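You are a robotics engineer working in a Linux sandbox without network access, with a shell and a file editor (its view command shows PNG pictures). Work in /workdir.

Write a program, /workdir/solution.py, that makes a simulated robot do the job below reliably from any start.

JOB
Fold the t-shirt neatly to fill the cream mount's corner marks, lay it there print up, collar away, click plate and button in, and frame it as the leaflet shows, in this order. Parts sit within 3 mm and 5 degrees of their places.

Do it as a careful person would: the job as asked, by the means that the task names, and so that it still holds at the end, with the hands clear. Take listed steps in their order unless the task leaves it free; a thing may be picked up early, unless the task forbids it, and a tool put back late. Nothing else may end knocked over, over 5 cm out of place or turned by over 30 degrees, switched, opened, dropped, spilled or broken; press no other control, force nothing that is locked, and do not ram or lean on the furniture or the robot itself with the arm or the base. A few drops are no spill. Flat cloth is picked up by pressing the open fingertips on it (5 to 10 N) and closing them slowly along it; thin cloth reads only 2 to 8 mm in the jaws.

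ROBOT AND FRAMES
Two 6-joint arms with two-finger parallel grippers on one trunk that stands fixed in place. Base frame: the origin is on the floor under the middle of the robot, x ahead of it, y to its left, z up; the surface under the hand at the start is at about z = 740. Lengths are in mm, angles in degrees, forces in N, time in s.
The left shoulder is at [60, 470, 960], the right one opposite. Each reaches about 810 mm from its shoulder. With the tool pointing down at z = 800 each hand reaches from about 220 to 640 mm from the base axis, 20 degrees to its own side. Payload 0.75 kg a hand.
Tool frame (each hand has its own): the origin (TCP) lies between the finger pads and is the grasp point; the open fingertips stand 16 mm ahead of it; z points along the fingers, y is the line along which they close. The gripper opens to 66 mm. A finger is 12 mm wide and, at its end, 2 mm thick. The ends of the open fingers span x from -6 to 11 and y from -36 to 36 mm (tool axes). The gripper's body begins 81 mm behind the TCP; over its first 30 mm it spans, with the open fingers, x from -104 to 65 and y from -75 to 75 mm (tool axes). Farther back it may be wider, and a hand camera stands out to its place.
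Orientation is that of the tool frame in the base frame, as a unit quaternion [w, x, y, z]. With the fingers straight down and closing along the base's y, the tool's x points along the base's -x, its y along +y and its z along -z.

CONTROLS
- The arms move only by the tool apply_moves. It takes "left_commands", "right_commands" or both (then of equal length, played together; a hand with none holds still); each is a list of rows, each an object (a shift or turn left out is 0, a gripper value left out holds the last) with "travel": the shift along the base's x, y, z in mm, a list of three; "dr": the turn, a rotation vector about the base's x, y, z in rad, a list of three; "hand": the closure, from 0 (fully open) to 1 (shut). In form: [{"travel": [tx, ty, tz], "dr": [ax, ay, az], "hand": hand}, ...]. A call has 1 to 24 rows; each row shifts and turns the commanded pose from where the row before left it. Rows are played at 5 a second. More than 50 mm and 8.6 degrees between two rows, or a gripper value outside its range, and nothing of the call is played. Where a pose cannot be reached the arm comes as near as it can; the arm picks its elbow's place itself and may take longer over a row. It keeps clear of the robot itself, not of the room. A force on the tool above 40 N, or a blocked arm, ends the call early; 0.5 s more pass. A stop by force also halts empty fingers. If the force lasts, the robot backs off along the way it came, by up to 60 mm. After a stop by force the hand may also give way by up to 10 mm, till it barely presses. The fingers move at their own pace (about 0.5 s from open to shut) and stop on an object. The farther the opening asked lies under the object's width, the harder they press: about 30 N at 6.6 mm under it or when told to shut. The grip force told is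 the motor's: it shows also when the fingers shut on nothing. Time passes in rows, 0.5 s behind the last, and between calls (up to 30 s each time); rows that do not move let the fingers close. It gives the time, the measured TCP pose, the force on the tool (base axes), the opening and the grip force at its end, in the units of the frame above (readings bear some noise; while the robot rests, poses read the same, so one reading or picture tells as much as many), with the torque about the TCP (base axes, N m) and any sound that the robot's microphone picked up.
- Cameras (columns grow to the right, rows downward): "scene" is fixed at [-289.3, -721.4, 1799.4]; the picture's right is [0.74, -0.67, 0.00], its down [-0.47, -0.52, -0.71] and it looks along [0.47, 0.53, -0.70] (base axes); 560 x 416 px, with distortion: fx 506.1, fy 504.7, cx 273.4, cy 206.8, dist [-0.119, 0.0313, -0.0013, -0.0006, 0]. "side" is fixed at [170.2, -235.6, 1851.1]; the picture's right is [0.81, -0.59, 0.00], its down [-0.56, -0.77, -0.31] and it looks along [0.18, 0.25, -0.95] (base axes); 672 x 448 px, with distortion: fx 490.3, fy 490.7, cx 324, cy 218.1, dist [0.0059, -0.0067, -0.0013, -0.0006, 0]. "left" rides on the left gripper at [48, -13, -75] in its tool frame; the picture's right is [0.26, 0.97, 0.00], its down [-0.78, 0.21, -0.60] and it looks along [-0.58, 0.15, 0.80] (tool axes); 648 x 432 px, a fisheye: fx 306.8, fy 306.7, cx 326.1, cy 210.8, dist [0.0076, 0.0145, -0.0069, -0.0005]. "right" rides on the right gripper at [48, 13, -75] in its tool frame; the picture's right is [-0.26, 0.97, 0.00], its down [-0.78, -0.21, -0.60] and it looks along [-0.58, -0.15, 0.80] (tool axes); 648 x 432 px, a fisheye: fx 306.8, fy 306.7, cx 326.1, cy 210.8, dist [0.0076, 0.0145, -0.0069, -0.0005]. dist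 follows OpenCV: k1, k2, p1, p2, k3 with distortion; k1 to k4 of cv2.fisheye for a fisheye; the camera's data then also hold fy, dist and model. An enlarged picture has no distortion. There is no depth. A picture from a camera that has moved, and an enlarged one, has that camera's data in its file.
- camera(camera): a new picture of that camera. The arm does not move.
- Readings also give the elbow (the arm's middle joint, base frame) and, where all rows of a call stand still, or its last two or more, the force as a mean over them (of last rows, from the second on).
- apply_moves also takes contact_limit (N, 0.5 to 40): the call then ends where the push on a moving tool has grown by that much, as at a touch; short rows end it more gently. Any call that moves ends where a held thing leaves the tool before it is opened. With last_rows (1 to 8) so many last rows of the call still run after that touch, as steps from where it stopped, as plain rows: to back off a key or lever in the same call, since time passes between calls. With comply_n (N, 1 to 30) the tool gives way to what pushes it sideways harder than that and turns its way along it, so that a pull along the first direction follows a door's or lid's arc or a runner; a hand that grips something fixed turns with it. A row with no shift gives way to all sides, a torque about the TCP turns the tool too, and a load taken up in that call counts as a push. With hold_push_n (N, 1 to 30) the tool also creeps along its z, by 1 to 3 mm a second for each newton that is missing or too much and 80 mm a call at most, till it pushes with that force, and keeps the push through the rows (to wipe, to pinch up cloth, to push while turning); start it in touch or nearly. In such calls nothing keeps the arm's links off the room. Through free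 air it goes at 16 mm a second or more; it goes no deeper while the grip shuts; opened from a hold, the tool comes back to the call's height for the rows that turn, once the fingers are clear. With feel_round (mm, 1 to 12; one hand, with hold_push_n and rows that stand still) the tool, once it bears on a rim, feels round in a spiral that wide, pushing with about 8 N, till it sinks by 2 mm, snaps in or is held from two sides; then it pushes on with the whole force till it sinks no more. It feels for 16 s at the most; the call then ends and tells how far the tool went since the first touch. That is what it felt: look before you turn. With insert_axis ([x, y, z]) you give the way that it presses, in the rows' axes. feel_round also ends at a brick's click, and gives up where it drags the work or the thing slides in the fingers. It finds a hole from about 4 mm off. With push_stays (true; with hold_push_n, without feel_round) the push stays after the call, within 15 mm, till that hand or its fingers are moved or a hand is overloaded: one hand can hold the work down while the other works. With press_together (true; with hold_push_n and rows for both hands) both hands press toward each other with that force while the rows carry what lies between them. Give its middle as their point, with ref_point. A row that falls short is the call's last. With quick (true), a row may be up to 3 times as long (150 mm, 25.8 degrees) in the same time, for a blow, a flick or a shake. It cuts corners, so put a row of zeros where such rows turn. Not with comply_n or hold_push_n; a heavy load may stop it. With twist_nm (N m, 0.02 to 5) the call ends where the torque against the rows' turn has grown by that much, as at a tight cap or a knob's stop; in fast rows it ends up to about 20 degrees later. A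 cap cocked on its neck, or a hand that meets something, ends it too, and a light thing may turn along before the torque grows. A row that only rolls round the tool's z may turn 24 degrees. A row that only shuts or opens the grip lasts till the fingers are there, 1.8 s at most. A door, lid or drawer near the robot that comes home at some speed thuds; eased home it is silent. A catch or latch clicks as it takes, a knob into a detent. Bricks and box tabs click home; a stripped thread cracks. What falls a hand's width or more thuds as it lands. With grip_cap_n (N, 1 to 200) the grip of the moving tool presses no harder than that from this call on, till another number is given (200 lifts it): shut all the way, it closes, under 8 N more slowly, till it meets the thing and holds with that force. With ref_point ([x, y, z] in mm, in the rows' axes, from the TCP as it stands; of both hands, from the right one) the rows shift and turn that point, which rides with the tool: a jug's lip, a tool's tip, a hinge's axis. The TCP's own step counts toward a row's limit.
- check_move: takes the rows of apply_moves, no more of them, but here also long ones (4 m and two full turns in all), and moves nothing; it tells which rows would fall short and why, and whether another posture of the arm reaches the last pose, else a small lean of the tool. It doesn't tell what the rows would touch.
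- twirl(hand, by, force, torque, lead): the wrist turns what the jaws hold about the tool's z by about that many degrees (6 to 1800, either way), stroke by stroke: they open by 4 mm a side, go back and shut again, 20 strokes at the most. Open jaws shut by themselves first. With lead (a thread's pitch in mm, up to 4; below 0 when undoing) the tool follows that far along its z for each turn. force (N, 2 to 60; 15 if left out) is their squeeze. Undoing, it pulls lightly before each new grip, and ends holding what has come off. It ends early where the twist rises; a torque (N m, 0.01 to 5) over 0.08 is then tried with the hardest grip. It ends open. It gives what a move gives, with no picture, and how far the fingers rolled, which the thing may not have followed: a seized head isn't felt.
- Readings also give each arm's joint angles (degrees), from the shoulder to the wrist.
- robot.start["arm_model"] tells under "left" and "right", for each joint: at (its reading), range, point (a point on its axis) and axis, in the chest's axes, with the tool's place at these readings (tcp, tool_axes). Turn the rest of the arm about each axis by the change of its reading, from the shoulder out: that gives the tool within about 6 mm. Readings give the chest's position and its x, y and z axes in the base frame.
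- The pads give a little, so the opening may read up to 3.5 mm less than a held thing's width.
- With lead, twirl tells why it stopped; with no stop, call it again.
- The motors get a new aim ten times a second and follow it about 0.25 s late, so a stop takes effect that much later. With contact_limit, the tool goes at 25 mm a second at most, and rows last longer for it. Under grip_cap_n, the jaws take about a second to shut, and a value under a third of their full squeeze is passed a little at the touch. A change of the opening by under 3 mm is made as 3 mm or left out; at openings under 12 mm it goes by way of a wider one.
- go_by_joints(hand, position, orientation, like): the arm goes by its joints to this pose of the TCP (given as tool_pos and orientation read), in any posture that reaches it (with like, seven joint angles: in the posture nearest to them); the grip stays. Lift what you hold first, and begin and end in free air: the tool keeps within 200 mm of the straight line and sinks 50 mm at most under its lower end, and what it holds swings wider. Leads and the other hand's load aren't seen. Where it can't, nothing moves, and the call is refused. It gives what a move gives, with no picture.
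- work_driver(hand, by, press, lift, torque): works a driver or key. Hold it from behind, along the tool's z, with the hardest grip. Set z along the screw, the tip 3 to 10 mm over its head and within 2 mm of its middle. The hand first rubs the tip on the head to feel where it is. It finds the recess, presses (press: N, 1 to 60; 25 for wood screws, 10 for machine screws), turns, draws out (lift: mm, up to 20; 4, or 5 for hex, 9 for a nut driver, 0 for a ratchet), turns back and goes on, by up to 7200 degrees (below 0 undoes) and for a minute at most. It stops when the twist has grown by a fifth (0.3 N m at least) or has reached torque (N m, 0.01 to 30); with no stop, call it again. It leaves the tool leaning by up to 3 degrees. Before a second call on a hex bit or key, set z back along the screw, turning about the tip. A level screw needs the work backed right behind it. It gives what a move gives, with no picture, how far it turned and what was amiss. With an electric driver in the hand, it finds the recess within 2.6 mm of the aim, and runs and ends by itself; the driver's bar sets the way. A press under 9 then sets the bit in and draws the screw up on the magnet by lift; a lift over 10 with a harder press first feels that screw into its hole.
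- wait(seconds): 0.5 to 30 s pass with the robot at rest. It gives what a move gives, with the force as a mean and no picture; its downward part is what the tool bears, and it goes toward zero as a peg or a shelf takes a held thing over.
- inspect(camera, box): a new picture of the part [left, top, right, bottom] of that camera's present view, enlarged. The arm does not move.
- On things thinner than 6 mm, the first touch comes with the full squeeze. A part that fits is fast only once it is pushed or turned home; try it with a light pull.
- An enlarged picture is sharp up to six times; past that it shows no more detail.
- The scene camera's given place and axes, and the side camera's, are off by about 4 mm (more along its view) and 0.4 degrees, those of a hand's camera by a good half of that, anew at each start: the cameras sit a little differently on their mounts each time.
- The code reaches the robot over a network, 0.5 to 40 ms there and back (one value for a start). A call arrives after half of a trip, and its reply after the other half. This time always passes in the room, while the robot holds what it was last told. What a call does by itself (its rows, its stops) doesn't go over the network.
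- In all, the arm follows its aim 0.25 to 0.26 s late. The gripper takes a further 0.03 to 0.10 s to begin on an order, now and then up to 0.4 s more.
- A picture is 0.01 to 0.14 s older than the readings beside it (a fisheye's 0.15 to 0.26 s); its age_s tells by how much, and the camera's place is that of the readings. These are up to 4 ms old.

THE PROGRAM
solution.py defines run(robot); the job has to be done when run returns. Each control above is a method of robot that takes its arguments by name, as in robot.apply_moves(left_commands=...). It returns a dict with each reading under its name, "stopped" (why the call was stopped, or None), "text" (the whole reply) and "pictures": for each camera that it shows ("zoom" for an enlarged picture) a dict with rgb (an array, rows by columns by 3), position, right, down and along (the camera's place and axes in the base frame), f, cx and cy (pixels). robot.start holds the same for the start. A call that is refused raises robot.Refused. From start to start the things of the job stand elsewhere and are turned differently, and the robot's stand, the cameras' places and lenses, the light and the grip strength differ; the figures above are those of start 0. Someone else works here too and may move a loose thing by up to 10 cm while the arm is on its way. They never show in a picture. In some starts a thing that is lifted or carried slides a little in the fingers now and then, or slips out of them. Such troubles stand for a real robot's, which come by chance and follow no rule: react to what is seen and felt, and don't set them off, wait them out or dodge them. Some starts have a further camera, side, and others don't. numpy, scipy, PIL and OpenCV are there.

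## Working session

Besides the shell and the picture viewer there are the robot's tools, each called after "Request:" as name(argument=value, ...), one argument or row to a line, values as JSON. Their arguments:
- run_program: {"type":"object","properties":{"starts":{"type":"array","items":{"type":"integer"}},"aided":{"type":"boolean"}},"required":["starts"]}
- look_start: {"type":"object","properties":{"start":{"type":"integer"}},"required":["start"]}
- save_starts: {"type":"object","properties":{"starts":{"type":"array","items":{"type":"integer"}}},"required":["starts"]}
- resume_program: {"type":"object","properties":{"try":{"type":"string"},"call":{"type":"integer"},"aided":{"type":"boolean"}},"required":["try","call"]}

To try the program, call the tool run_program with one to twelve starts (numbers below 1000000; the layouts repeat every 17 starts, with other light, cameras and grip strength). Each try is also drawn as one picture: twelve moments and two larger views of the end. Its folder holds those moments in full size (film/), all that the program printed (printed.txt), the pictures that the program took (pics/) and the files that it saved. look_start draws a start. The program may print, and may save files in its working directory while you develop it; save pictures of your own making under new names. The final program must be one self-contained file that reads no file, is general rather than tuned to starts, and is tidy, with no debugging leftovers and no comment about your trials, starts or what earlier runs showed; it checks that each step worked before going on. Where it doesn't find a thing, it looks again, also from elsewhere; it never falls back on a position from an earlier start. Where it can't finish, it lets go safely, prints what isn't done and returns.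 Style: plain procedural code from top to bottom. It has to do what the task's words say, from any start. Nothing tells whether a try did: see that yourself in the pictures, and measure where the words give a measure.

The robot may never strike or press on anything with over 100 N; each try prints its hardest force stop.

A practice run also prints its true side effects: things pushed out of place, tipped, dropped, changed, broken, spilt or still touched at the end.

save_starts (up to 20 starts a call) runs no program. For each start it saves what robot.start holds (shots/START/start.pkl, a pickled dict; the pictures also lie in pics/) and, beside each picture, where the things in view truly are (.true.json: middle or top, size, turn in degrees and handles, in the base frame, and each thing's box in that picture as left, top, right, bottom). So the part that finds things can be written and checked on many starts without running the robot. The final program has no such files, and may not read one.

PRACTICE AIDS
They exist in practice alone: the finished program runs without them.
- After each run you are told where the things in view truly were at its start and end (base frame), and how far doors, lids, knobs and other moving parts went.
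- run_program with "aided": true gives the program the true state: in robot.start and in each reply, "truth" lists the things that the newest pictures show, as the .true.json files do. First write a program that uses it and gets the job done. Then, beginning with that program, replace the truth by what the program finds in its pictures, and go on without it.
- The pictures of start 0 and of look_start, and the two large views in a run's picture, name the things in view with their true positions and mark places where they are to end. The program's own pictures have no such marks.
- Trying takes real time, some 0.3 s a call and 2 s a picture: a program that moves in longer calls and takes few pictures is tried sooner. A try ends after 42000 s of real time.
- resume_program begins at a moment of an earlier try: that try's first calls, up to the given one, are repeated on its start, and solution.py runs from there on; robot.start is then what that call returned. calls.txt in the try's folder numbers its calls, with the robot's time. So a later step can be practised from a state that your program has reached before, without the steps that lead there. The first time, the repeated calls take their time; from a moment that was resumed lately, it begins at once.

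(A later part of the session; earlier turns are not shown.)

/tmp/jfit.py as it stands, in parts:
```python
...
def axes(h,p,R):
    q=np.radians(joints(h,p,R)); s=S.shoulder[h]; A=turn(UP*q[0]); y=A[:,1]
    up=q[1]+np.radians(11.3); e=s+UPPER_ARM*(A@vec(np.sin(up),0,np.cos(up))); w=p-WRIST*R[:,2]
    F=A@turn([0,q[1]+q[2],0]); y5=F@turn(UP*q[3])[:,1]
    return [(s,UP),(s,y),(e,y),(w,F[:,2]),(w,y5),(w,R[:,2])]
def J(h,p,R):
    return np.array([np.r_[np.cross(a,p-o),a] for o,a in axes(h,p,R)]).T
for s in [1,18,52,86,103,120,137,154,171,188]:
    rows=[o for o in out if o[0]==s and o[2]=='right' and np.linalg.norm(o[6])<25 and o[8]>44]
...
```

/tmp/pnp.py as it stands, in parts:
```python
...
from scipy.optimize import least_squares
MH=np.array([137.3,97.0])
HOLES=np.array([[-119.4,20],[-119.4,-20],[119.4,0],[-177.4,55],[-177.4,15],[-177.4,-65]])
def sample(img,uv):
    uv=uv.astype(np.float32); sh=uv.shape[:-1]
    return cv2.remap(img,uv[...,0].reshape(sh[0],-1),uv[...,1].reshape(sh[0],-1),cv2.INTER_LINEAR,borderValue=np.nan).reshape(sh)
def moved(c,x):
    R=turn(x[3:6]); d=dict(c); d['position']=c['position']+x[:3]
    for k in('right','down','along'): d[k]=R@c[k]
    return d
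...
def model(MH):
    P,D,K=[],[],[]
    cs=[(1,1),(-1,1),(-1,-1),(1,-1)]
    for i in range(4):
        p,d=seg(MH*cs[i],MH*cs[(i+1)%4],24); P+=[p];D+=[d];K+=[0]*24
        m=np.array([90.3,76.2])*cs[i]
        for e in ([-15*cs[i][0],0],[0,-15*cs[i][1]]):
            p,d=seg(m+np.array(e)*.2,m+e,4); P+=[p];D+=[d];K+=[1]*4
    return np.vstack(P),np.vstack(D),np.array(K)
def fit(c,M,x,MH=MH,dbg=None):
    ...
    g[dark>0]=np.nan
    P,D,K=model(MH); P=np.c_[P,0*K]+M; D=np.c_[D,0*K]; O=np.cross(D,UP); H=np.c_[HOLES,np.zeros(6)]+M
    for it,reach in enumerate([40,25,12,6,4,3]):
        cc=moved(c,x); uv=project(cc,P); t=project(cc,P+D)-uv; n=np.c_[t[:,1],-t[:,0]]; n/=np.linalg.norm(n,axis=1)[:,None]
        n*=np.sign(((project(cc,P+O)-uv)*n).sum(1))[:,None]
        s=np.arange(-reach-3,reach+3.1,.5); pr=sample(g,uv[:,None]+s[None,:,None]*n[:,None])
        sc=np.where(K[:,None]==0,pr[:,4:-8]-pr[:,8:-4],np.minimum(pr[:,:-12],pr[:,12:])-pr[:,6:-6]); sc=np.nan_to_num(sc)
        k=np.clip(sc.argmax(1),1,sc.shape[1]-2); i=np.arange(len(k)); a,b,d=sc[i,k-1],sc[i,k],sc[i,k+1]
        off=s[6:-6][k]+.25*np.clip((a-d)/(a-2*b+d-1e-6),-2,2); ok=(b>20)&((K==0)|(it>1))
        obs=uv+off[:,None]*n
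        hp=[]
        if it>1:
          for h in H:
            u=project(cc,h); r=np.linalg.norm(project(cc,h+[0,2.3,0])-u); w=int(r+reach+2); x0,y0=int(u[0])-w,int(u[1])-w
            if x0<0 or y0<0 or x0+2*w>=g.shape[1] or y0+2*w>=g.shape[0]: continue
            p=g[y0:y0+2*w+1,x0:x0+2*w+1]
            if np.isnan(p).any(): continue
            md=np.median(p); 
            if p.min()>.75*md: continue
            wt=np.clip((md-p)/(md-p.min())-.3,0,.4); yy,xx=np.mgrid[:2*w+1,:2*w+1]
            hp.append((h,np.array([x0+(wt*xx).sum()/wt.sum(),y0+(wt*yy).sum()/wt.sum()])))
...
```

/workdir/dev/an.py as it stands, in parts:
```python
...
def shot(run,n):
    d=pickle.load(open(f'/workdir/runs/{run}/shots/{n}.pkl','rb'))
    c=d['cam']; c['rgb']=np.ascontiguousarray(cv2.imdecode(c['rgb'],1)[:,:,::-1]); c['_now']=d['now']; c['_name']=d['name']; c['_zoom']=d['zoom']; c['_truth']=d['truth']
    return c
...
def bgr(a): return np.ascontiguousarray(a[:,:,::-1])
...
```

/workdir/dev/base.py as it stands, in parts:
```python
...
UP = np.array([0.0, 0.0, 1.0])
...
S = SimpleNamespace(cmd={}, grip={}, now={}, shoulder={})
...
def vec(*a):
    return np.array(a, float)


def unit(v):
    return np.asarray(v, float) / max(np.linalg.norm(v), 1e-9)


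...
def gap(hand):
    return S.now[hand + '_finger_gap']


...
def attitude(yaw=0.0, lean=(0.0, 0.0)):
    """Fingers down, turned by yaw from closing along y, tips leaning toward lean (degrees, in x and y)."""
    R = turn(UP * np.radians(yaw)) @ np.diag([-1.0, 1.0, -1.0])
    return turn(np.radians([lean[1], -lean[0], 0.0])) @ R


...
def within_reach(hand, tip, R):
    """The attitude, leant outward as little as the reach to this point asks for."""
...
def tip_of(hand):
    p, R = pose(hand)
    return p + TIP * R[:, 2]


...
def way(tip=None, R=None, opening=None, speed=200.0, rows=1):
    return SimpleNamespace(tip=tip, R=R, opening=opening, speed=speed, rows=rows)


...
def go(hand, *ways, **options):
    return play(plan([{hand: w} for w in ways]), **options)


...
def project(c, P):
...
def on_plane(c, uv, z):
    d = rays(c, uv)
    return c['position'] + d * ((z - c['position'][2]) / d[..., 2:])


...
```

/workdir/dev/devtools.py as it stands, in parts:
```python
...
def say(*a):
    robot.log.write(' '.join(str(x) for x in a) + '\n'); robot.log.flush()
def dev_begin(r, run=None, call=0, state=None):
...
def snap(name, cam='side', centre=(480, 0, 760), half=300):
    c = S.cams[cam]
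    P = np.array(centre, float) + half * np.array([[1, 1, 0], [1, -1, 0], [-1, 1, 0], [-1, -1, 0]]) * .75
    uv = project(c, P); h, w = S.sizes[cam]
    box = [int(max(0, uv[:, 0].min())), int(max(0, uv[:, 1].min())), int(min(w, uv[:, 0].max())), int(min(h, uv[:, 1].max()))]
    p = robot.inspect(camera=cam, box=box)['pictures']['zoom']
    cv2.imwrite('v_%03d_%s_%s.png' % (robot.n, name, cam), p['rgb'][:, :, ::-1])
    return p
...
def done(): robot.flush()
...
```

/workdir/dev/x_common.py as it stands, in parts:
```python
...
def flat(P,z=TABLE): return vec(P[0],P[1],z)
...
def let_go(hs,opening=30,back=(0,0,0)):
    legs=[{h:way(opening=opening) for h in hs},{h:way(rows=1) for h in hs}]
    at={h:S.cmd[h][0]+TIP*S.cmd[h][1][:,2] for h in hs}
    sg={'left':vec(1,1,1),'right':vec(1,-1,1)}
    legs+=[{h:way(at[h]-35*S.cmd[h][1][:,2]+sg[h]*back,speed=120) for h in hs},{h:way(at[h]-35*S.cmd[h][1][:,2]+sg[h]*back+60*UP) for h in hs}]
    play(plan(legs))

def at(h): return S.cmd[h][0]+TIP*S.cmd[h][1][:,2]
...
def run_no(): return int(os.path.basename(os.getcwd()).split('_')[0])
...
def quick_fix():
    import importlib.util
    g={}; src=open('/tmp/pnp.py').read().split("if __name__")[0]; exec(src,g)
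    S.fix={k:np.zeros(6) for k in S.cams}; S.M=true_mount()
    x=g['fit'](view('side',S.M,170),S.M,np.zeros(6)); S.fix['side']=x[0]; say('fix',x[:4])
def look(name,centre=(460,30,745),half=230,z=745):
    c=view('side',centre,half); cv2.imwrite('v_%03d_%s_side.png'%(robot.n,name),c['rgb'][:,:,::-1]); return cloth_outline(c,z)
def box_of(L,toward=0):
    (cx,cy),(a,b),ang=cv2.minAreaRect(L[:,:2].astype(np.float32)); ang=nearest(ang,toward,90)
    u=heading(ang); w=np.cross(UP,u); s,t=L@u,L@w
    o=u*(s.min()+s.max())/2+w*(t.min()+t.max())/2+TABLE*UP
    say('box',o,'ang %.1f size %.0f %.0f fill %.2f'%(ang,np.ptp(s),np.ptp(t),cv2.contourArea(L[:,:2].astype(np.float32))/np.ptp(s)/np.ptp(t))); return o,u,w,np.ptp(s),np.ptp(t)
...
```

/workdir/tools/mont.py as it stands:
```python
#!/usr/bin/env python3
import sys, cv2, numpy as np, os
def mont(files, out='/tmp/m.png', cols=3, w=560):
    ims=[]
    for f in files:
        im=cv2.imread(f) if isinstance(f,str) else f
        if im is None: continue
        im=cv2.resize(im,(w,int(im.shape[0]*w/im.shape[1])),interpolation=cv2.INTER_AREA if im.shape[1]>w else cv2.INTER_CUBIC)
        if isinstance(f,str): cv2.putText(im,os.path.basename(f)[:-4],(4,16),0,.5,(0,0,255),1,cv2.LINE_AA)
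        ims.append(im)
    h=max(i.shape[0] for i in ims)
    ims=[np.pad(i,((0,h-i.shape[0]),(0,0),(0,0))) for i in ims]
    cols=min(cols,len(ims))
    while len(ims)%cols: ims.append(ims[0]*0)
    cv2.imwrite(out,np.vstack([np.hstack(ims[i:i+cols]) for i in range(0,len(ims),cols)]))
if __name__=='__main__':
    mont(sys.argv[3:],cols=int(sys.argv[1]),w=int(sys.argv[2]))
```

View /tmp/m.png

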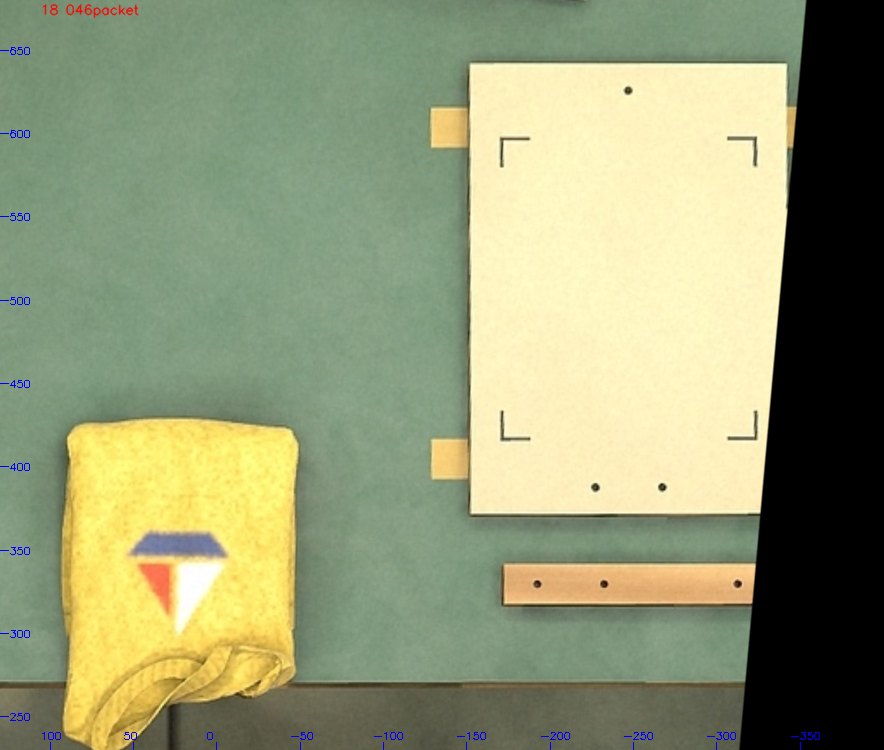

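```bash
cd /workdir; cat > /tmp/e.py <<'E'
def touch_close(h,P,R,opening,z=22,push=7):
    go(h,way(P+70*UP,R,opening,speed=245),way(P+(z+10)*UP),way(P+z*UP,speed=60))
    go(h,way(rows=6),hold_push_n=push); say('touch',tip_of(h))
    go(h,way(opening=0),hold_push_n=push); say('closed',tip_of(h),gap(h))
def run(r):
    dev_begin(r,'011_start18',47,46); quick_fix(); M=S.M
    L=look('a',(400,0,750),160,755); o,u,w,a,b=box_of(L)
    v=run_no()-25; h='right'
    E=vec(352,-53,740)
    if v==0:
        R=attitude(0,(0,35)); P=E+[0,6,0]; touch_close(h,P,R,30,z=18)
    elif v==1:
        R=attitude(90); P=E+[0,14,0]; touch_close(h,P,R,30)
    elif v==2:
        R=attitude(0); P=E+[0,12,0]; touch_close(h,P,R,36)
    if v<3:
        D=vec(M[0],M[1]-69,0)-flat(E,0); T=at(h)
        go(h,way(flat(T,765),speed=80),way(flat(T+[D[0]*.7,-30,0],768),speed=120)); look('b',(450,-50,750),190)
        go(h,way(flat(T+[D[0],-90,0],775),speed=120),way(flat(T+D,775),speed=120),way(flat(T+D,758),speed=60),way(rows=1)); snap('c','scene',M,170)
        let_go([h],30)
    else:
        E=vec(433,18,740); R=within_reach(h,E,attitude(90)); P=E+[-8,0,0]; touch_close(h,P,R,36); T=at(h)
        go(h,way(flat(T,765),speed=80),way(flat(T+[110,0,0],768),speed=120)); look('b',(450,-50,750),190)
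        go(h,way([570,-60,772],attitude(30),speed=120),way([520,-200,778],attitude(-40),speed=120),way([M[0]-82,M[1],778],attitude(-90),speed=120),way([M[0]-82,M[1],758],speed=60),way(rows=1)); snap('c','scene',M,170)
        let_go([h],30)
    go(h,way([250,-480,1020],attitude(0),speed=245)); L=look('d',M,170,760); box_of(L); snap('e','scene',M,170); done()
E
cat dev/x_common.py /tmp/e.py | tools/b
```

```text
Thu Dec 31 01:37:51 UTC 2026
```

Request:
resume_program(
  try="011_start18",
  call=47,
  aided=true,
)

```text
start 18: the program ran to its end; ended at 175 s after 13 calls; force stops 1, the hardest at 40 N; side effects: none; picture: runs/025_start18/film.png
truly, at the start (base frame, mm): yellow baby t-shirt middle [513.0, 73.0, 763.0], its own corners (two of the hem, then the upper outer ends) [[569.0, 24.0, 775.0], [417.0, 23.0, 742.0], [499.0, 169.0, 741.0], [588.0, 41.0, 767.0]], the middle of its top edge [579.0, 28.0, 742.0], 25% lying open; open box frame middle [546.0, 377.0, 764.0], turned -80.0 degrees; keepsake plate middle [593.0, -114.0, 748.0], turned -100.0 degrees; keepsake button middle [363.0, -364.0, 748.0], turned 170.0 degrees; peg holder middle [333.0, -252.0, 744.0], turned -90.0 degrees
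truly, at the end (base frame, mm): yellow baby t-shirt middle [346.0, 20.0, 755.0], its own corners (two of the hem, then the upper outer ends) [[305.0, 11.0, 757.0], [298.0, 45.0, 747.0], [340.0, 71.0, 756.0], [332.0, -19.0, 754.0]], the middle of its top edge [258.0, 34.0, 765.0], 26% lying open; open box frame middle [546.0, 377.0, 764.0], turned -80.0 degrees; keepsake plate middle [421.0, -447.0, 748.0], turned 178.0 degrees; keepsake button middle [363.0, -364.0, 748.0], turned 170.0 degrees; peg holder middle [333.0, -252.0, 744.0], turned -90.0 degrees
```

```bash
cd /workdir; tools/l 25; tools/v 25 _b_,_c_,_d_,_e_ 4 400
```

```text
== 025_start18
#48 inspect side real 0.8/1
fix (([ 7.6, 15.9, 29.9, -0. , 0. , -0. ]), np.float64(0.0826116490445042), np.int64(96), 3)
#49 inspect side real 0.7/2
box [335.4 24.1 740. ] ang -1.3 size 190 143 fill 0.89
#50 {right: 14} real 10.5/13 t=162.7 | r [345.9, -67.9, 765.7] F[0.8, 1.4, -0.6] gap 30.7 [stops so far: 1, the hardest at 40 N, stopped in row 14 (right hand): the force on the tool passed its limit at 40 N ] STOP
#51 {right: 6, hold_push_n: 7} real 11.5/24 t=164.4 | r [346.8, -67.0, 765.7] F[-4.4, -5.5, 7.0] gap 30.7 [stops so far: 1, the hardest at 40 N]
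touch [346.1 -57.8 752.6]
#52 {right: 1, hold_push_n: 7} real 8.0/32 t=165.3 | r [347.5, -67.2, 764.8] F[-3.4, -4.6, 3.4] gap 0.0 [stops so far: 1, the hardest at 40 N]
closed [346.9 -58. 751.7] 0.0
#53 {right: 6} real 3.3/35 t=167.1 | r [450.8, -94.8, 778.2] F[-10.8, -6.7, 3.2] gap 0.0 [stops so far: 1, the hardest at 40 N]
#54 inspect side real 0.8/36
#55 {right: 15} real 7.3/44 t=170.7 | r [506.5, -326.8, 774.1] F[1.6, 1.0, 3.1] gap 0.0 [stops so far: 1, the hardest at 40 N]
#56 inspect scene real 0.5/44
#57 {right: 6} real 3.8/48 t=172.7 | r [501.5, -347.2, 847.3] F[-1.8, 0.0, -5.9] gap 30.0 [stops so far: 1, the hardest at 40 N]
#58 {right: 7} real 2.9/51 t=174.6 | r [255.8, -473.8, 1040.3] F[5.4, 1.0, 4.1] gap 30.0 [stops so far: 1, the hardest at 40 N]
#59 inspect side real 0.6/52
box [384.2 -27.8 740. ] ang -1.3 size 83 40 fill 0.94
#60 inspect scene real 0.6/52
```

View /tmp/m.png

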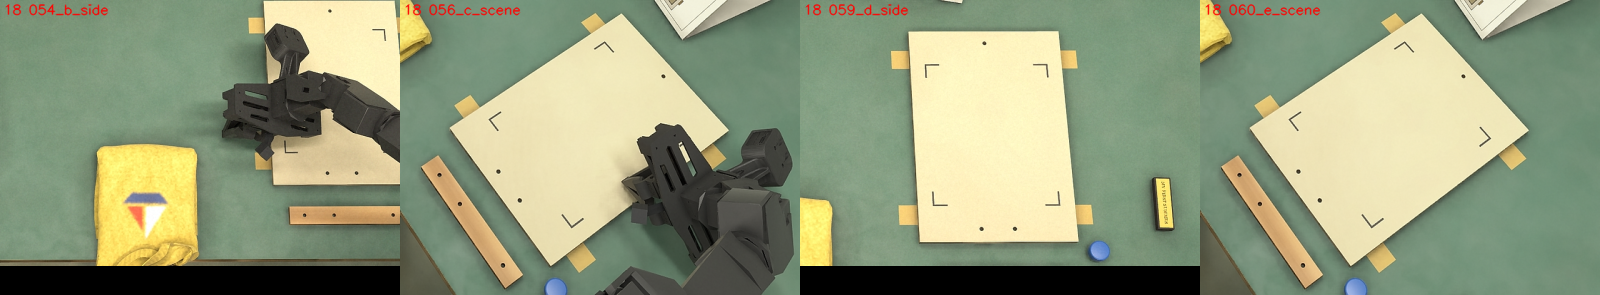

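Request:
resume_program(
  try="011_start18",
  call=47,
  aided=true,
)

```text
start 18: the program ran to its end; ended at 181 s after 13 calls; force stops 0; side effects: none; picture: runs/026_start18/film.png
truly, at the start (base frame, mm): yellow baby t-shirt middle [513.0, 73.0, 763.0], its own corners (two of the hem, then the upper outer ends) [[569.0, 24.0, 775.0], [417.0, 23.0, 742.0], [499.0, 169.0, 741.0], [588.0, 41.0, 767.0]], the middle of its top edge [579.0, 28.0, 742.0], 25% lying open; open box frame middle [546.0, 377.0, 764.0], turned -80.0 degrees; keepsake plate middle [593.0, -114.0, 748.0], turned -100.0 degrees; keepsake button middle [363.0, -364.0, 748.0], turned 170.0 degrees; peg holder middle [333.0, -252.0, 744.0], turned -90.0 degrees
truly, at the end (base frame, mm): yellow baby t-shirt middle [347.0, 22.0, 755.0], its own corners (two of the hem, then the upper outer ends) [[308.0, 10.0, 758.0], [298.0, 45.0, 747.0], [339.0, 73.0, 756.0], [337.0, -17.0, 754.0]], the middle of its top edge [252.0, 27.0, 725.0], 28% lying open; open box frame middle [546.0, 377.0, 764.0], turned -80.0 degrees; keepsake plate middle [421.0, -447.0, 748.0], turned 178.0 degrees; keepsake button middle [363.0, -364.0, 748.0], turned 170.0 degrees; peg holder middle [333.0, -252.0, 744.0], turned -90.0 degrees
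```

Request:
resume_program(
  try="011_start18",
  call=47,
  aided=true,
)

```text
start 18: the program ran to its end; ended at 174 s after 13 calls; force stops 0; side effects: none; picture: runs/027_start18/film.png
truly, at the start (base frame, mm): yellow baby t-shirt middle [513.0, 73.0, 763.0], its own corners (two of the hem, then the upper outer ends) [[569.0, 24.0, 775.0], [417.0, 23.0, 742.0], [499.0, 169.0, 741.0], [588.0, 41.0, 767.0]], the middle of its top edge [579.0, 28.0, 742.0], 25% lying open; open box frame middle [546.0, 377.0, 764.0], turned -80.0 degrees; keepsake plate middle [593.0, -114.0, 748.0], turned -100.0 degrees; keepsake button middle [363.0, -364.0, 748.0], turned 170.0 degrees; peg holder middle [333.0, -252.0, 744.0], turned -90.0 degrees
truly, at the end (base frame, mm): yellow baby t-shirt middle [345.0, 20.0, 754.0], its own corners (two of the hem, then the upper outer ends) [[306.0, 12.0, 758.0], [298.0, 45.0, 748.0], [340.0, 72.0, 756.0], [333.0, -17.0, 752.0]], the middle of its top edge [252.0, 28.0, 724.0], 28% lying open; open box frame middle [546.0, 377.0, 764.0], turned -80.0 degrees; keepsake plate middle [421.0, -447.0, 748.0], turned 178.0 degrees; keepsake button middle [363.0, -364.0, 748.0], turned 170.0 degrees; peg holder middle [333.0, -252.0, 744.0], turned -90.0 degrees
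```

Request:
resume_program(
  try="011_start18",
  call=47,
  aided=true,
)

```text
start 18: the program ran to its end; ended at 180 s after 14 calls; force stops 0; side effects: none; picture: runs/028_start18/film.png
truly, at the start (base frame, mm): yellow baby t-shirt middle [513.0, 73.0, 763.0], its own corners (two of the hem, then the upper outer ends) [[569.0, 24.0, 775.0], [417.0, 23.0, 742.0], [499.0, 169.0, 741.0], [588.0, 41.0, 767.0]], the middle of its top edge [579.0, 28.0, 742.0], 25% lying open; open box frame middle [546.0, 377.0, 764.0], turned -80.0 degrees; keepsake plate middle [593.0, -114.0, 748.0], turned -100.0 degrees; keepsake button middle [363.0, -364.0, 748.0], turned 170.0 degrees; peg holder middle [333.0, -252.0, 744.0], turned -90.0 degrees
truly, at the end (base frame, mm): yellow baby t-shirt middle [496.0, -233.0, 763.0], its own corners (two of the hem, then the upper outer ends) [[525.0, -211.0, 771.0], [556.0, -227.0, 758.0], [533.0, -276.0, 763.0], [490.0, -192.0, 763.0]], the middle of its top edge [584.0, -192.0, 751.0], 27% lying open; open box frame middle [546.0, 377.0, 764.0], turned -80.0 degrees; keepsake plate middle [421.0, -447.0, 748.0], turned 178.0 degrees; keepsake button middle [363.0, -364.0, 748.0], turned 170.0 degrees; peg holder middle [333.0, -252.0, 744.0], turned -90.0 degrees
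```

```bash
cd /workdir; tools/l 26,27,28 '*' 'inspect\|fix'; tools/v 26,27,28 _b_,_c_,_d_,_e_ 4 400
```

```text
== 026_start18
box [335.4 24.1 740. ] ang -1.3 size 190 143 fill 0.89
#50 {right: 13} real 16.9/19 t=162.3 | r [344.9, -53.5, 759.0] F[-6.1, -9.7, 5.7] gap 30.7
#51 {right: 6, hold_push_n: 7} real 26.8/46 t=164.5 | r [346.8, -50.6, 759.0] F[-7.7, -10.2, 10.9] gap 27.9
touch [346.8 -51.3 743. ]
#52 {right: 1, hold_push_n: 7} real 68.9/115 t=170.0 | r [345.2, -49.1, 758.5] F[-4.5, -6.4, 9.5] gap 0.0
closed [345.2 -49.7 742.5] 0.0
#53 {right: 7} real 14.3/129 t=172.0 | r [447.8, -81.1, 773.9] F[-13.2, -13.6, 1.6] gap 0.0
#55 {right: 15} real 4.4/134 t=175.7 | r [504.6, -312.3, 771.0] F[1.8, 1.9, 4.0] gap 0.0
#57 {right: 6} real 2.3/137 t=177.6 | r [498.3, -316.0, 849.3] F[-1.7, 0.3, -5.4] gap 30.0
#58 {right: 11} real 3.3/140 t=180.4 | r [253.8, -476.1, 1035.4] F[5.2, 0.7, 4.7] gap 30.0
box [385.9 -25.3 740. ] ang -0.9 size 86 35 fill 0.93
== 027_start18
box [335.4 24.1 740. ] ang -1.3 size 190 143 fill 0.89
#50 {right: 13} real 11.6/13 t=161.8 | r [347.1, -53.1, 765.9] F[-6.7, -10.4, 11.7] gap 36.4
#51 {right: 6, hold_push_n: 7} real 24.0/37 t=163.5 | r [347.3, -52.6, 766.1] F[-4.2, -7.4, 9.5] gap 36.4
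touch [346.6 -52.8 750.1]
#52 {right: 1, hold_push_n: 7} real 9.6/47 t=164.5 | r [346.1, -54.3, 759.4] F[-2.5, -5.4, 2.7] gap 0.0
closed [345.3 -54.6 743.4] 0.0
#53 {right: 7} real 11.8/59 t=166.4 | r [448.2, -83.4, 780.2] F[-13.5, -12.6, 2.1] gap 0.0
#55 {right: 15} real 4.1/64 t=170.1 | r [504.1, -314.3, 776.9] F[0.6, 1.5, 4.0] gap 0.0
#57 {right: 6} real 2.1/67 t=172.0 | r [499.1, -316.6, 855.5] F[-1.0, -0.9, -5.9] gap 30.0
#58 {right: 8} real 2.2/69 t=174.1 | r [253.8, -478.1, 1041.3] F[5.4, 0.9, 3.7] gap 30.0
box [384.2 -27.8 740. ] ang -1.3 size 83 39 fill 0.92
== 028_start18
box [335.4 24.1 740. ] ang -1.3 size 190 143 fill 0.89
#50 {right: 14} real 11.0/13 t=162.0 | r [418.5, 6.7, 765.5] F[-10.3, -13.3, 10.5] gap 34.8
#51 {right: 6, hold_push_n: 7} real 51.4/64 t=163.7 | r [418.8, 7.1, 765.6] F[-9.0, -12.0, 9.8] gap 34.8
touch [419.8 7.7 749.6]
#52 {right: 1, hold_push_n: 7} real 55.6/120 t=165.4 | r [420.5, 9.7, 764.9] F[-7.3, -10.1, 11.3] gap 4.9
closed [421.6 10.5 749. ] 4.9
#53 {right: 7} real 55.6/175 t=167.5 | r [524.5, 7.1, 771.7] F[-2.3, -1.9, 3.4] gap 4.7
#55 {right: 24} real 227.2/404 t=173.0 | r [455.6, -235.3, 777.5] F[10.2, 7.2, -3.7] gap 4.2
#56 {right: 5} real 59.9/464 t=174.5 | r [427.3, -251.9, 773.5] F[1.7, 0.3, 11.4] gap 4.2
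#58 {right: 6} real 57.9/523 t=177.3 | r [420.7, -255.6, 848.9] F[-1.3, -1.3, -4.9] gap 30.2
#59 {right: 11} real 6.5/530 t=180.1 | r [249.1, -477.8, 1028.3] F[2.8, 1.0, 0.4] gap 30.2
box [ 508.5 -230. 740. ] ang 27.2 size 196 148 fill 0.88
```

View /tmp/m.png

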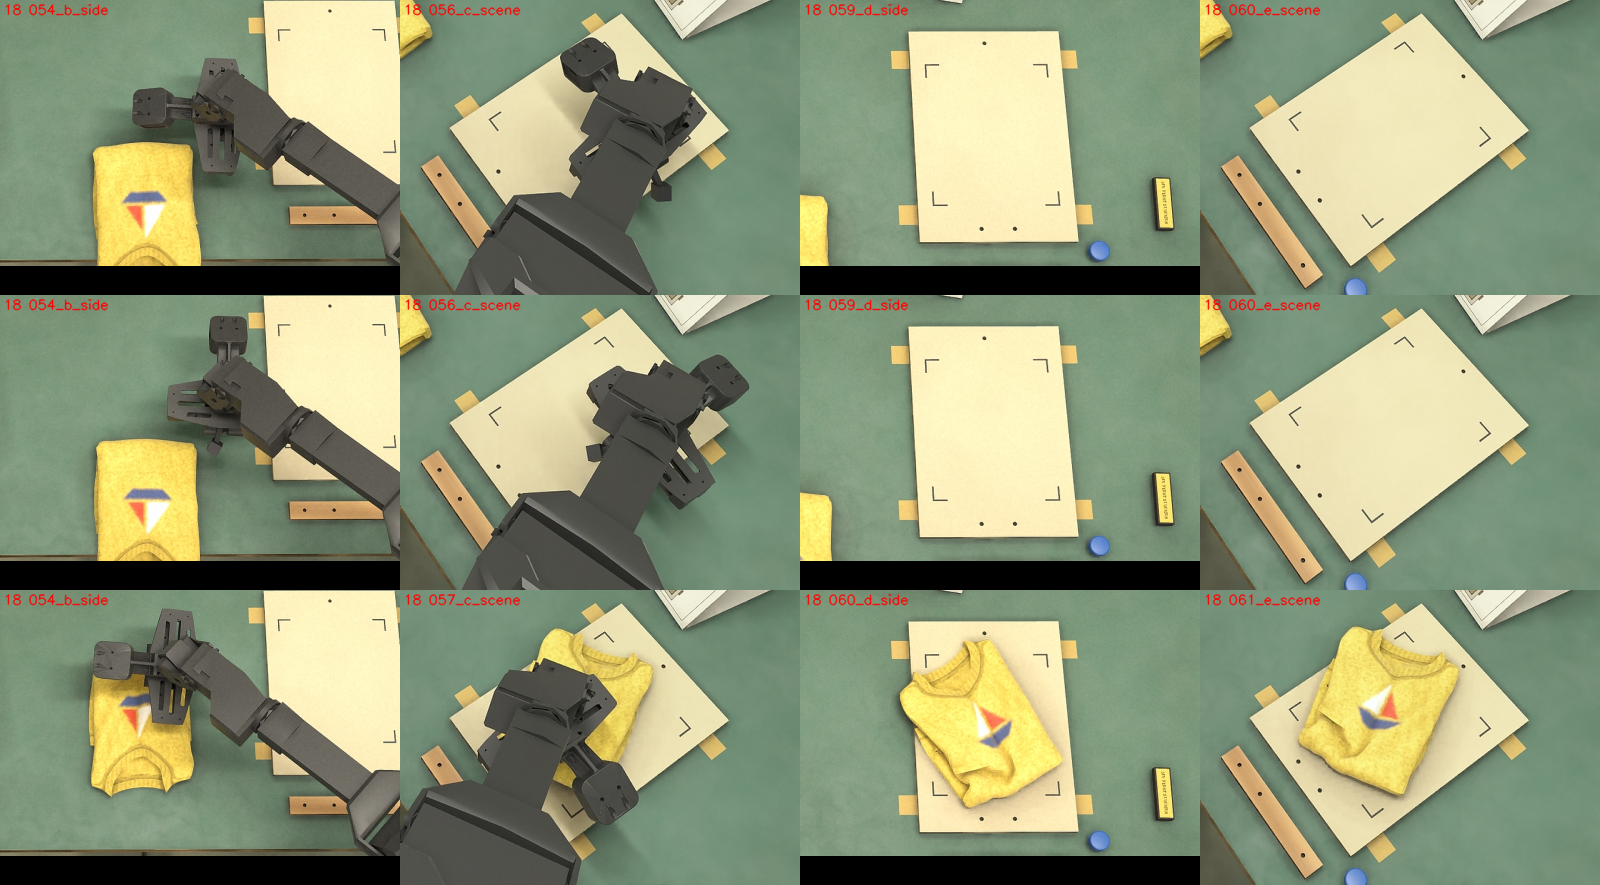

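```bash
cd /workdir; cat > /tmp/jfit2.py <<'E'
exec(open('/tmp/jfit.py').read().split('for s in')[0])
def grav(h,p,R):
    ax=axes(h,p,R); s,e,w=ax[0][0],ax[2][0],ax[3][0]
    ms=[((s+e)/2,1.2,1),((e+w)/2,1.0,2),(w+R[:,2]*40,.5,4),(w+R[:,2]*100-R[:,0]*15,.8,5)]
    return np.array([sum(np.cross((c-o)/1000,[0,0,-9.81*m])@a for c,m,k in ms if k>=i) for i,(o,a) in enumerate(ax)])
ss=[1,18,52,86,103,120,137,154,171,188]
rows=[o for o in out if o[2]=='right' and np.linalg.norm(o[6])<25 and o[8]>44]
def solve(extra):
    A=[];b=[]
    for (s,n,h,p,R,x,dp,e,k,nh,q,F) in rows:
        Jm=J(h,p,R)*np.pi/180; C=np.zeros((6,6*len(ss))); i=ss.index(s)*6; C[:3,i:i+3]=R; C[3:,i+3:i+6]=R*np.pi/180
        W=np.r_[1,1,1,[57.3*3]*3][:,None]; g=grav(h,p,R); B=np.eye(6)[:,:3]
        ex=[Jm[:,1:5]*g[1:5]] if 'g' in extra else []
        if 's' in extra: ex+=[Jm[:,3:5]*np.tanh(g[3:5]/.05)]
        if 'm' in extra: ex+=[B]
        if 'f' in extra: ex+=[Jm[:,:3]*(Jm[:3,:3].T@np.array(F))/50]
        A.append(W*np.hstack([Jm]+ex+[C])); b.append(W[:,0]*np.r_[dp,x[3:]])
    A=np.vstack(A); b=np.concatenate(b); ne=A.shape[1]-6-6*len(ss); P=np.diag(np.r_[[.3]*6,[.1]*ne,([.4]*3+[3]*3)*len(ss)])
    o=least_squares(lambda z:np.r_[A@z-b,P@z],np.zeros(A.shape[1]),jac=lambda z:np.r_[A,P],loss='soft_l1'); r=(A@o.x-b).reshape(-1,6)/[1,1,1,3,3,3]
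    print(extra,'dq',o.x[:6].round(2).tolist(),'ex',o.x[6:6+ne].round(2).tolist(),'cam',o.x[6+ne:].reshape(-1,6).mean(0).round(2).tolist(),'rms',np.sqrt((r**2).mean(0)).round(2).tolist())
    return r
for e in ['','m','g','s','gs','gsm','gsmf']: r=solve(e)
ns=np.array([o[1] for o in rows])
for n in sorted(set(ns)): print(n,r[ns==n].mean(0).round(1).tolist(),r[ns==n].std(0).round(1).tolist())
E
python3 /tmp/jfit2.py
```

```text
 dq [-0.24, -0.9, 1.46, -0.62, -1.57, 2.48] ex [] cam [1.0, 1.54, -4.71, 0.23, -0.03, 0.01] rms [2.36, 1.18, 1.11, 0.4, 0.53, 0.25]
m dq [0.41, 0.91, -0.94, -0.59, -1.06, 3.11] ex [-6.12, -8.83, 2.67] cam [0.9, 1.33, -5.32, 0.27, -0.01, 0.01] rms [2.02, 1.15, 0.84, 0.34, 0.47, 0.26]
g dq [-0.24, -1.64, 2.39, -0.61, -1.44, 2.47] ex [0.07, -0.2, 0.52, -0.36] cam [0.92, 1.46, -4.33, 0.24, -0.06, 0.01] rms [2.27, 1.2, 0.85, 0.38, 0.57, 0.26]
s dq [-0.23, -0.91, 1.46, -0.61, -1.51, 2.47] ex [0.1, -0.06] cam [0.81, 1.41, -4.69, 0.25, -0.07, 0.01] rms [2.29, 1.14, 1.11, 0.39, 0.55, 0.27]
gs dq [-0.24, -1.61, 2.36, -0.61, -1.45, 2.46] ex [0.07, -0.2, 0.12, -0.58, 0.09, 0.04] cam [0.8, 1.41, -4.42, 0.25, -0.09, 0.01] rms [2.3, 1.18, 0.85, 0.38, 0.56, 0.27]
gsm dq [0.51, 3.43, -1.8, -0.61, -1.17, 3.22] ex [-0.12, -0.06, -0.34, 0.6, 0.0, -0.09, -10.28, -11.76, 7.85] cam [0.87, 1.23, -4.85, 0.22, -0.02, 0.01] rms [1.94, 1.18, 0.71, 0.34, 0.47, 0.25]
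gsmf dq [0.55, 3.79, -1.99, -0.6, -1.18, 3.24] ex [-0.14, -0.07, -0.24, 0.59, -0.01, -0.09, -10.93, -12.38, 8.17, 0.16, 0.04, -0.0] cam [0.93, 1.23, -5.26, 0.22, -0.03, 0.01] rms [1.92, 1.2, 0.7, 0.34, 0.48, 0.24]
21 [0.1, 0.2, -1.2, 0.1, -0.3, -0.0] [0.9, 0.8, 0.5, 0.2, 0.1, 0.1]
23 [-1.4, -0.6, -0.6, 0.3, -0.5, 0.1] [1.4, 0.7, 0.3, 0.2, 0.3, 0.1]
25 [-1.3, -0.5, -0.1, 0.2, -0.3, 0.0] [1.9, 0.6, 0.4, 0.2, 0.3, 0.2]
27 [-0.1, -0.8, 0.2, -0.1, 0.1, -0.1] [0.5, 0.3, 0.3, 0.1, 0.1, 0.1]
29 [1.0, 0.2, 0.0, -0.1, 0.2, -0.0] [0.4, 0.3, 0.3, 0.1, 0.1, 0.0]
31 [1.0, 0.2, 0.1, -0.1, 0.1, -0.1] [0.3, 0.3, 0.2, 0.1, 0.1, 0.0]
33 [-2.1, -0.2, -0.5, 0.2, -0.5, -0.1] [0.8, 1.8, 0.4, 0.5, 0.2, 0.2]
35 [0.4, 0.7, 1.0, -0.3, 0.0, 0.3] [0.9, 0.4, 0.3, 0.1, 0.2, 0.1]
37 [-3.8, -0.4, 0.2, 0.2, -0.6, 0.1] [1.0, 0.6, 0.1, 0.2, 0.2, 0.1]
39 [-3.4, -1.1, -0.0, 0.4, -0.6, 0.3] [2.3, 0.7, 0.1, 0.2, 0.4, 0.2]
41 [1.9, 1.6, 0.5, -0.4, 0.7, -0.4] [0.3, 0.3, 0.1, 0.1, 0.1, 0.1]
43 [0.5, 3.3, 0.2, -0.6, 0.8, -0.3] [0.3, 1.0, 0.4, 0.2, 0.1, 0.2]
45 [-0.6, -0.9, 0.6, 0.1, 0.2, -0.1] [0.6, 0.5, 0.2, 0.1, 0.1, 0.1]
47 [0.6, 0.6, -1.2, -0.4, 0.0, -0.1] [0.7, 0.4, 0.3, 0.2, 0.2, 0.1]
49 [-1.2, 0.1, -0.7, 0.4, -0.2, 0.1] [0.5, 0.4, 0.2, 0.1, 0.1, 0.1]
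51 [1.5, 1.0, 0.5, -0.3, 0.2, -0.3] [0.7, 0.3, 0.2, 0.2, 0.2, 0.1]
53 [2.5, -0.6, -0.1, 0.1, 0.8, 0.6] [1.9, 1.0, 0.3, 0.2, 0.3, 0.2]
55 [0.9, -0.0, 1.1, -0.2, 0.4, 0.1] [0.4, 0.6, 0.2, 0.1, 0.1, 0.1]
57 [-0.7, -0.6, -0.3, 0.2, -0.3, -0.1] [1.4, 0.4, 0.2, 0.1, 0.3, 0.1]
```

```bash
cd /workdir; cat >> /tmp/jfit2.py <<'E'
E
sed -e "s/        if 'f' in extra.*/        if 'c' in extra: ex+=[np.r_[(p+R@vec(48,13,-75)-vec(510.4,-252.6,749))\/100,0,0,0][:,None]]/" -e "s/^for e in \[.*/for e in ['c','mc','gmc']: r=solve(e)/" -e '/^for n in sorted/d' /tmp/jfit2.py > /tmp/jfit3.py; python3 /tmp/jfit3.py; cat > /tmp/t.py <<'E'
exec(open('/tmp/pnp.py').read().split('if __name__')[0])
M=vec(510.4,-252.6,749)
for s in [1,18,35,52,69,86,103,120,137,154,171,188]:
    o=[]
    for n in (2,11):
        try:
            c=shot(f'008_start{s}',n); x,e,k,nh,_=fit(c,M,np.zeros(6)); d=np.linalg.norm(c['position']-M); o+=[round(100*(np.linalg.norm(c['position']+x[:3]-M)/d-1),2),k]
        except Exception as e: o+=['-']
    print(s,*o)
E
python3 /tmp/t.py
```

```text
c dq [-0.27, -0.7, 1.42, -0.62, -1.72, 2.45] ex [1.1] cam [0.18, 1.43, -3.99, 0.22, -0.04, 0.01] rms [2.52, 1.18, 0.85, 0.39, 0.55, 0.25]
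mc dq [0.41, 0.88, -0.9, -0.6, -1.07, 3.12] ex [-5.74, -8.77, 1.23, 0.71] cam [0.36, 1.31, -5.22, 0.26, -0.01, 0.01] rms [2.04, 1.17, 0.75, 0.34, 0.47, 0.26]
gmc dq [0.51, 3.52, -2.1, -0.61, -1.22, 3.21] ex [-0.13, 0.01, -0.32, 0.06, -10.15, -11.74, 7.34, 0.4] cam [0.55, 1.21, -4.79, 0.22, -0.03, 0.01] rms [1.96, 1.22, 0.69, 0.33, 0.47, 0.24]
1 1.98 96 1.88 99
18 1.68 80 1.68 102
35 - -
52 1.87 78 1.25 97
69 - -
86 2.19 96 -3.7 28
103 1.71 96 0.9 99
120 1.63 96 0.92 94
137 1.93 96 1.38 96
154 1.63 100 2.19 98
171 2.1 102 1.56 98
188 1.84 96 0.9 95
```

```bash
cd /workdir; cat > /tmp/t.py <<'E'
exec(open('/tmp/pnp.py').read().split('if __name__')[0])
M=vec(510.4,-252.6,749)
def edges(c,a,b,rng=6,n=12,ch=0):
    g=cv2.GaussianBlur(c['rgb'][...,ch].astype(np.float32),(0,0),.6)
    a,b=vec(*a,0)+M,vec(*b,0)+M; nrm=np.cross(unit(b-a),UP); s=np.arange(-rng,rng,.05)
    P=np.linspace(a,b,n)[:,None]+s[None,:,None]*nrm; pr=np.nanmean(sample(g,project(c,P)),0); d=abs(pr[10:]-pr[:-10]); k=np.nan_to_num(d).argmax()
    return round(float(((a+nrm*s[k+5])-M)@abs(nrm)),1) if np.isfinite(d).all() else np.nan
for s in (1,86):
  for n in (2,11,21,29,35,37,45,47,49,53):
    c=shot(f'008_start{s}',n); x,e,k,nh,_=fit(c,M,np.zeros(6)); cc=moved(c,x)
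    print(s,n,c['_name'],(cc['position']-M).round(),'holder y',edges(cc,(-184,80),(-170,80)),edges(cc,(-184,-80),(-170,-80)),'x',edges(cc,(-165,-40),(-165,0)),edges(cc,(-189,-40),(-189,0)),'tab',edges(cc,(95,120),(110,120),10),edges(cc,(95,-120),(110,-120),10),edges(cc,(-95,120),(-110,120),10),edges(cc,(-95,-120),(-110,-120),10))
E
python3 /tmp/t.py 2>/dev/null
```

```text
1 2 side [-402.   38. 1407.] holder y 76.8 -85.7 x -167.8 -192.4 tab 118.8 -118.6 119.2 -118.7
1 11 scene [ 208. -220.  949.] holder y 76.3 -85.7 x -167.6 -191.9 tab 116.8 -120.4 116.5 -120.2
1 21 right [-96.  11. 296.] holder y nan nan x nan nan tab 114.5 -115.8 nan -116.0
1 29 right [-178.    9.  240.] holder y 77.3 -85.7 x -167.8 -192.4 tab 111.7 -114.9 115.8 -115.1
1 35 right [-36. -86. 224.] holder y 79.6 nan x -167.7 -192.2 tab 111.9 -118.2 112.2 nan
1 37 right [  3.  70. 222.] holder y 76.6 -85.6 x -168.5 -193.8 tab nan -128.8 nan -112.9
1 45 right [-70. -31. 221.] holder y nan nan x nan nan tab 113.6 -122.9 nan -116.3
1 47 right [-72.  46. 209.] holder y nan nan x nan nan tab 113.7 -113.2 nan -112.6
1 49 right [-90.  12. 228.] holder y nan -85.7 x -167.9 -192.2 tab 126.5 -114.7 115.7 -114.8
1 53 right [ 60. -30. 215.] holder y 76.3 -80.2 x -167.4 -191.9 tab 113.8 nan 113.5 -129.8
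86 2 side [-391.  187. 1438.] holder y 76.7 -85.7 x -167.8 -192.4 tab 119.7 -117.7 120.1 -117.8
86 11 scene [-360.  993.  654.] holder y 85.8 nan x -164.1 nan tab 128.3 -120.9 111.8 -117.8
86 21 right [-96.  12. 298.] holder y nan nan x nan nan tab 117.7 -115.8 nan -115.9
86 29 right [-180.    9.  240.] holder y 77.0 -85.7 x -167.7 -192.4 tab 117.0 -115.2 115.8 -115.1
86 35 right [-38. -84. 224.] holder y 84.1 nan x -167.6 -192.1 tab 111.9 -118.2 112.4 nan
86 37 right [ -1.  70. 222.] holder y 76.9 -79.0 x -168.6 -194.3 tab nan -117.7 nan -112.6
86 45 right [-70. -32. 221.] holder y nan nan x nan nan tab 113.5 -125.2 nan -116.3
86 47 right [-72.  45. 210.] holder y nan nan x nan nan tab 120.1 -113.4 nan -112.7
86 49 right [-91.  11. 228.] holder y nan -85.7 x -167.9 -192.8 tab 114.0 -114.5 115.7 -114.9
86 53 right [ 53. -31. 216.] holder y 76.9 -81.0 x -166.4 -191.1 tab 114.2 nan 114.2 -110.3
```

```bash
cd /workdir; cat > /tmp/t.py <<'E'
exec(open('/tmp/pnp.py').read().split('if __name__')[0].replace('MH=np.array([137.3,97.0])','MH=np.array([135.,95.3])').replace('[90.3,76.2]','[88.8,75.]').replace('for h in H:','for h in H[:0]:').replace('ok=(b>20)&((K==0)|(it>1))','ok=(b>20)&(K==0)'))
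M=vec(510.4,-252.6,749); R=[]
def dark(c,p,half=4.5):
    X,Y=np.meshgrid(np.arange(-half,half,.1),np.arange(-half,half,.1),indexing='ij'); g=sample(c['rgb'][...,0].astype(np.float32),project(c,np.stack([X+p[0],Y+p[1],X*0],-1)+M))
    w=np.clip((np.median(g)-g)/(np.median(g)-g.min())-.3,0,.4); return [p[0]+(w*X).sum()/w.sum(),p[1]+(w*Y).sum()/w.sum()]
def line(c,a,b,edge=False,rng=4):
    a,b=vec(*a,0)+M,vec(*b,0)+M; nrm=abs(np.cross(unit(b-a),UP)); s=np.arange(-rng,rng,.05)
    pr=sample(c['rgb'][...,0].astype(np.float32),project(c,np.linspace(a,b,12)[:,None]+s[None,:,None]*nrm)).mean(0)
    w=np.abs(np.gradient(cv2.GaussianBlur(pr[None],(0,0),4)[0])) if edge else np.median(pr)-pr
    w=np.clip(w-w.max()*.5,0,None); return (a-M)@nrm+(w*s).sum()/w.sum()
for s in [1,18,52,86,103,120,137,154,171,188]:
    c=shot(f'008_start{s}',2); x,e,k,nh,_=fit(c,M,np.zeros(6)); cc=moved(c,x)
    r=dark(cc,(-117.5,20))+dark(cc,(-117.5,-20))+dark(cc,(117.5,0))+[line(cc,(89,62),(89,70)),line(cc,(-89,62),(-89,70)),line(cc,(76,75),(84,75)),line(cc,(76,-75),(84,-75)),line(cc,(-184,75),(-170,75),1),line(cc,(-184,-85),(-170,-85),1),line(cc,(-165,-40),(-165,0),1),line(cc,(-189,-40),(-189,0),1),100*(np.linalg.norm(cc['position']-M)/np.linalg.norm(c['position']-M)-1)]+list((on_plane(c,project(cc,M),749)-M)[:2])
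    R.append(r); print(s,round(e,2),k,np.array(r))
print(np.median(R,0).round(2).tolist())
E
python3 /tmp/t.py 2>/dev/null
```

```text
1 0.03 96 [-119.    20.2 -119.   -20.   118.8    0.    90.   -89.8   76.2  -76.3   75.5  -85.3 -165.1 -189.2    0.2    5.2    6.8]
18 0.06 72 [-119.1   20.1 -119.1  -20.1  119.5   -0.    90.7  -89.8   76.2  -76.4    nan    nan    nan    nan    0.4   -5.2    6.4]
52 0.05 79 [-119.    20.1 -119.1  -20.1  119.     0.    90.2  -89.9   76.3  -76.4    nan    nan    nan    nan    0.3    2.6    5.8]
86 0.04 96 [-119.    20.2 -119.1  -20.   118.8    0.    90.   -89.9   76.2  -76.3   75.4    nan -165.  -189.1    0.4   -2.     8.1]
103 0.05 96 [-119.    20.1 -119.   -20.   118.8   -0.1   90.   -89.8   76.   -76.4   75.3  -85.4 -164.9 -189.     0.     0.4   -1.3]
120 0.04 96 [-119.    20.1 -119.   -20.   118.8    0.    90.   -89.9   76.1  -76.4    nan  -85.4 -165.  -189.    -0.1    1.8    2.5]
137 0.05 96 [-118.9   20.2 -119.   -20.   118.8   -0.    90.   -89.8   76.1  -76.3   75.3    nan -164.8 -189.1    0.2   -4.5   -0.2]
154 0.05 96 [-118.9   20.2 -119.   -20.   118.8    0.    90.   -89.8   76.1  -76.2   75.5  -85.4 -164.9 -189.    -0.1   -1.7    1.3]
171 0.05 96 [-119.    20.2 -119.   -20.   118.9    0.    90.1  -89.7   76.2  -76.3   75.6  -85.5 -165.1 -189.2    0.4   -3.2    7.9]
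188 0.06 96 [-119.1   20.2 -119.1  -20.   118.7    0.1   90.   -89.9   76.2  -76.4   75.5    nan -165.1    nan    0.1   -3.2    4.4]
[-119.0, 20.2, -119.03, -19.99, 118.8, 0.01, 90.02, -89.84, 76.19, -76.34, nan, nan, nan, nan, 0.22, -1.87, 5.05]
```

```bash
cd /workdir; python3 - <<'E'
exec(open('/workdir/dev/an.py').read())
mont([bgr(shot('008_start1',n)['rgb']) for n in (29,37,60,62)],cols=2,w=648)
E
```

```text
(no output)
```

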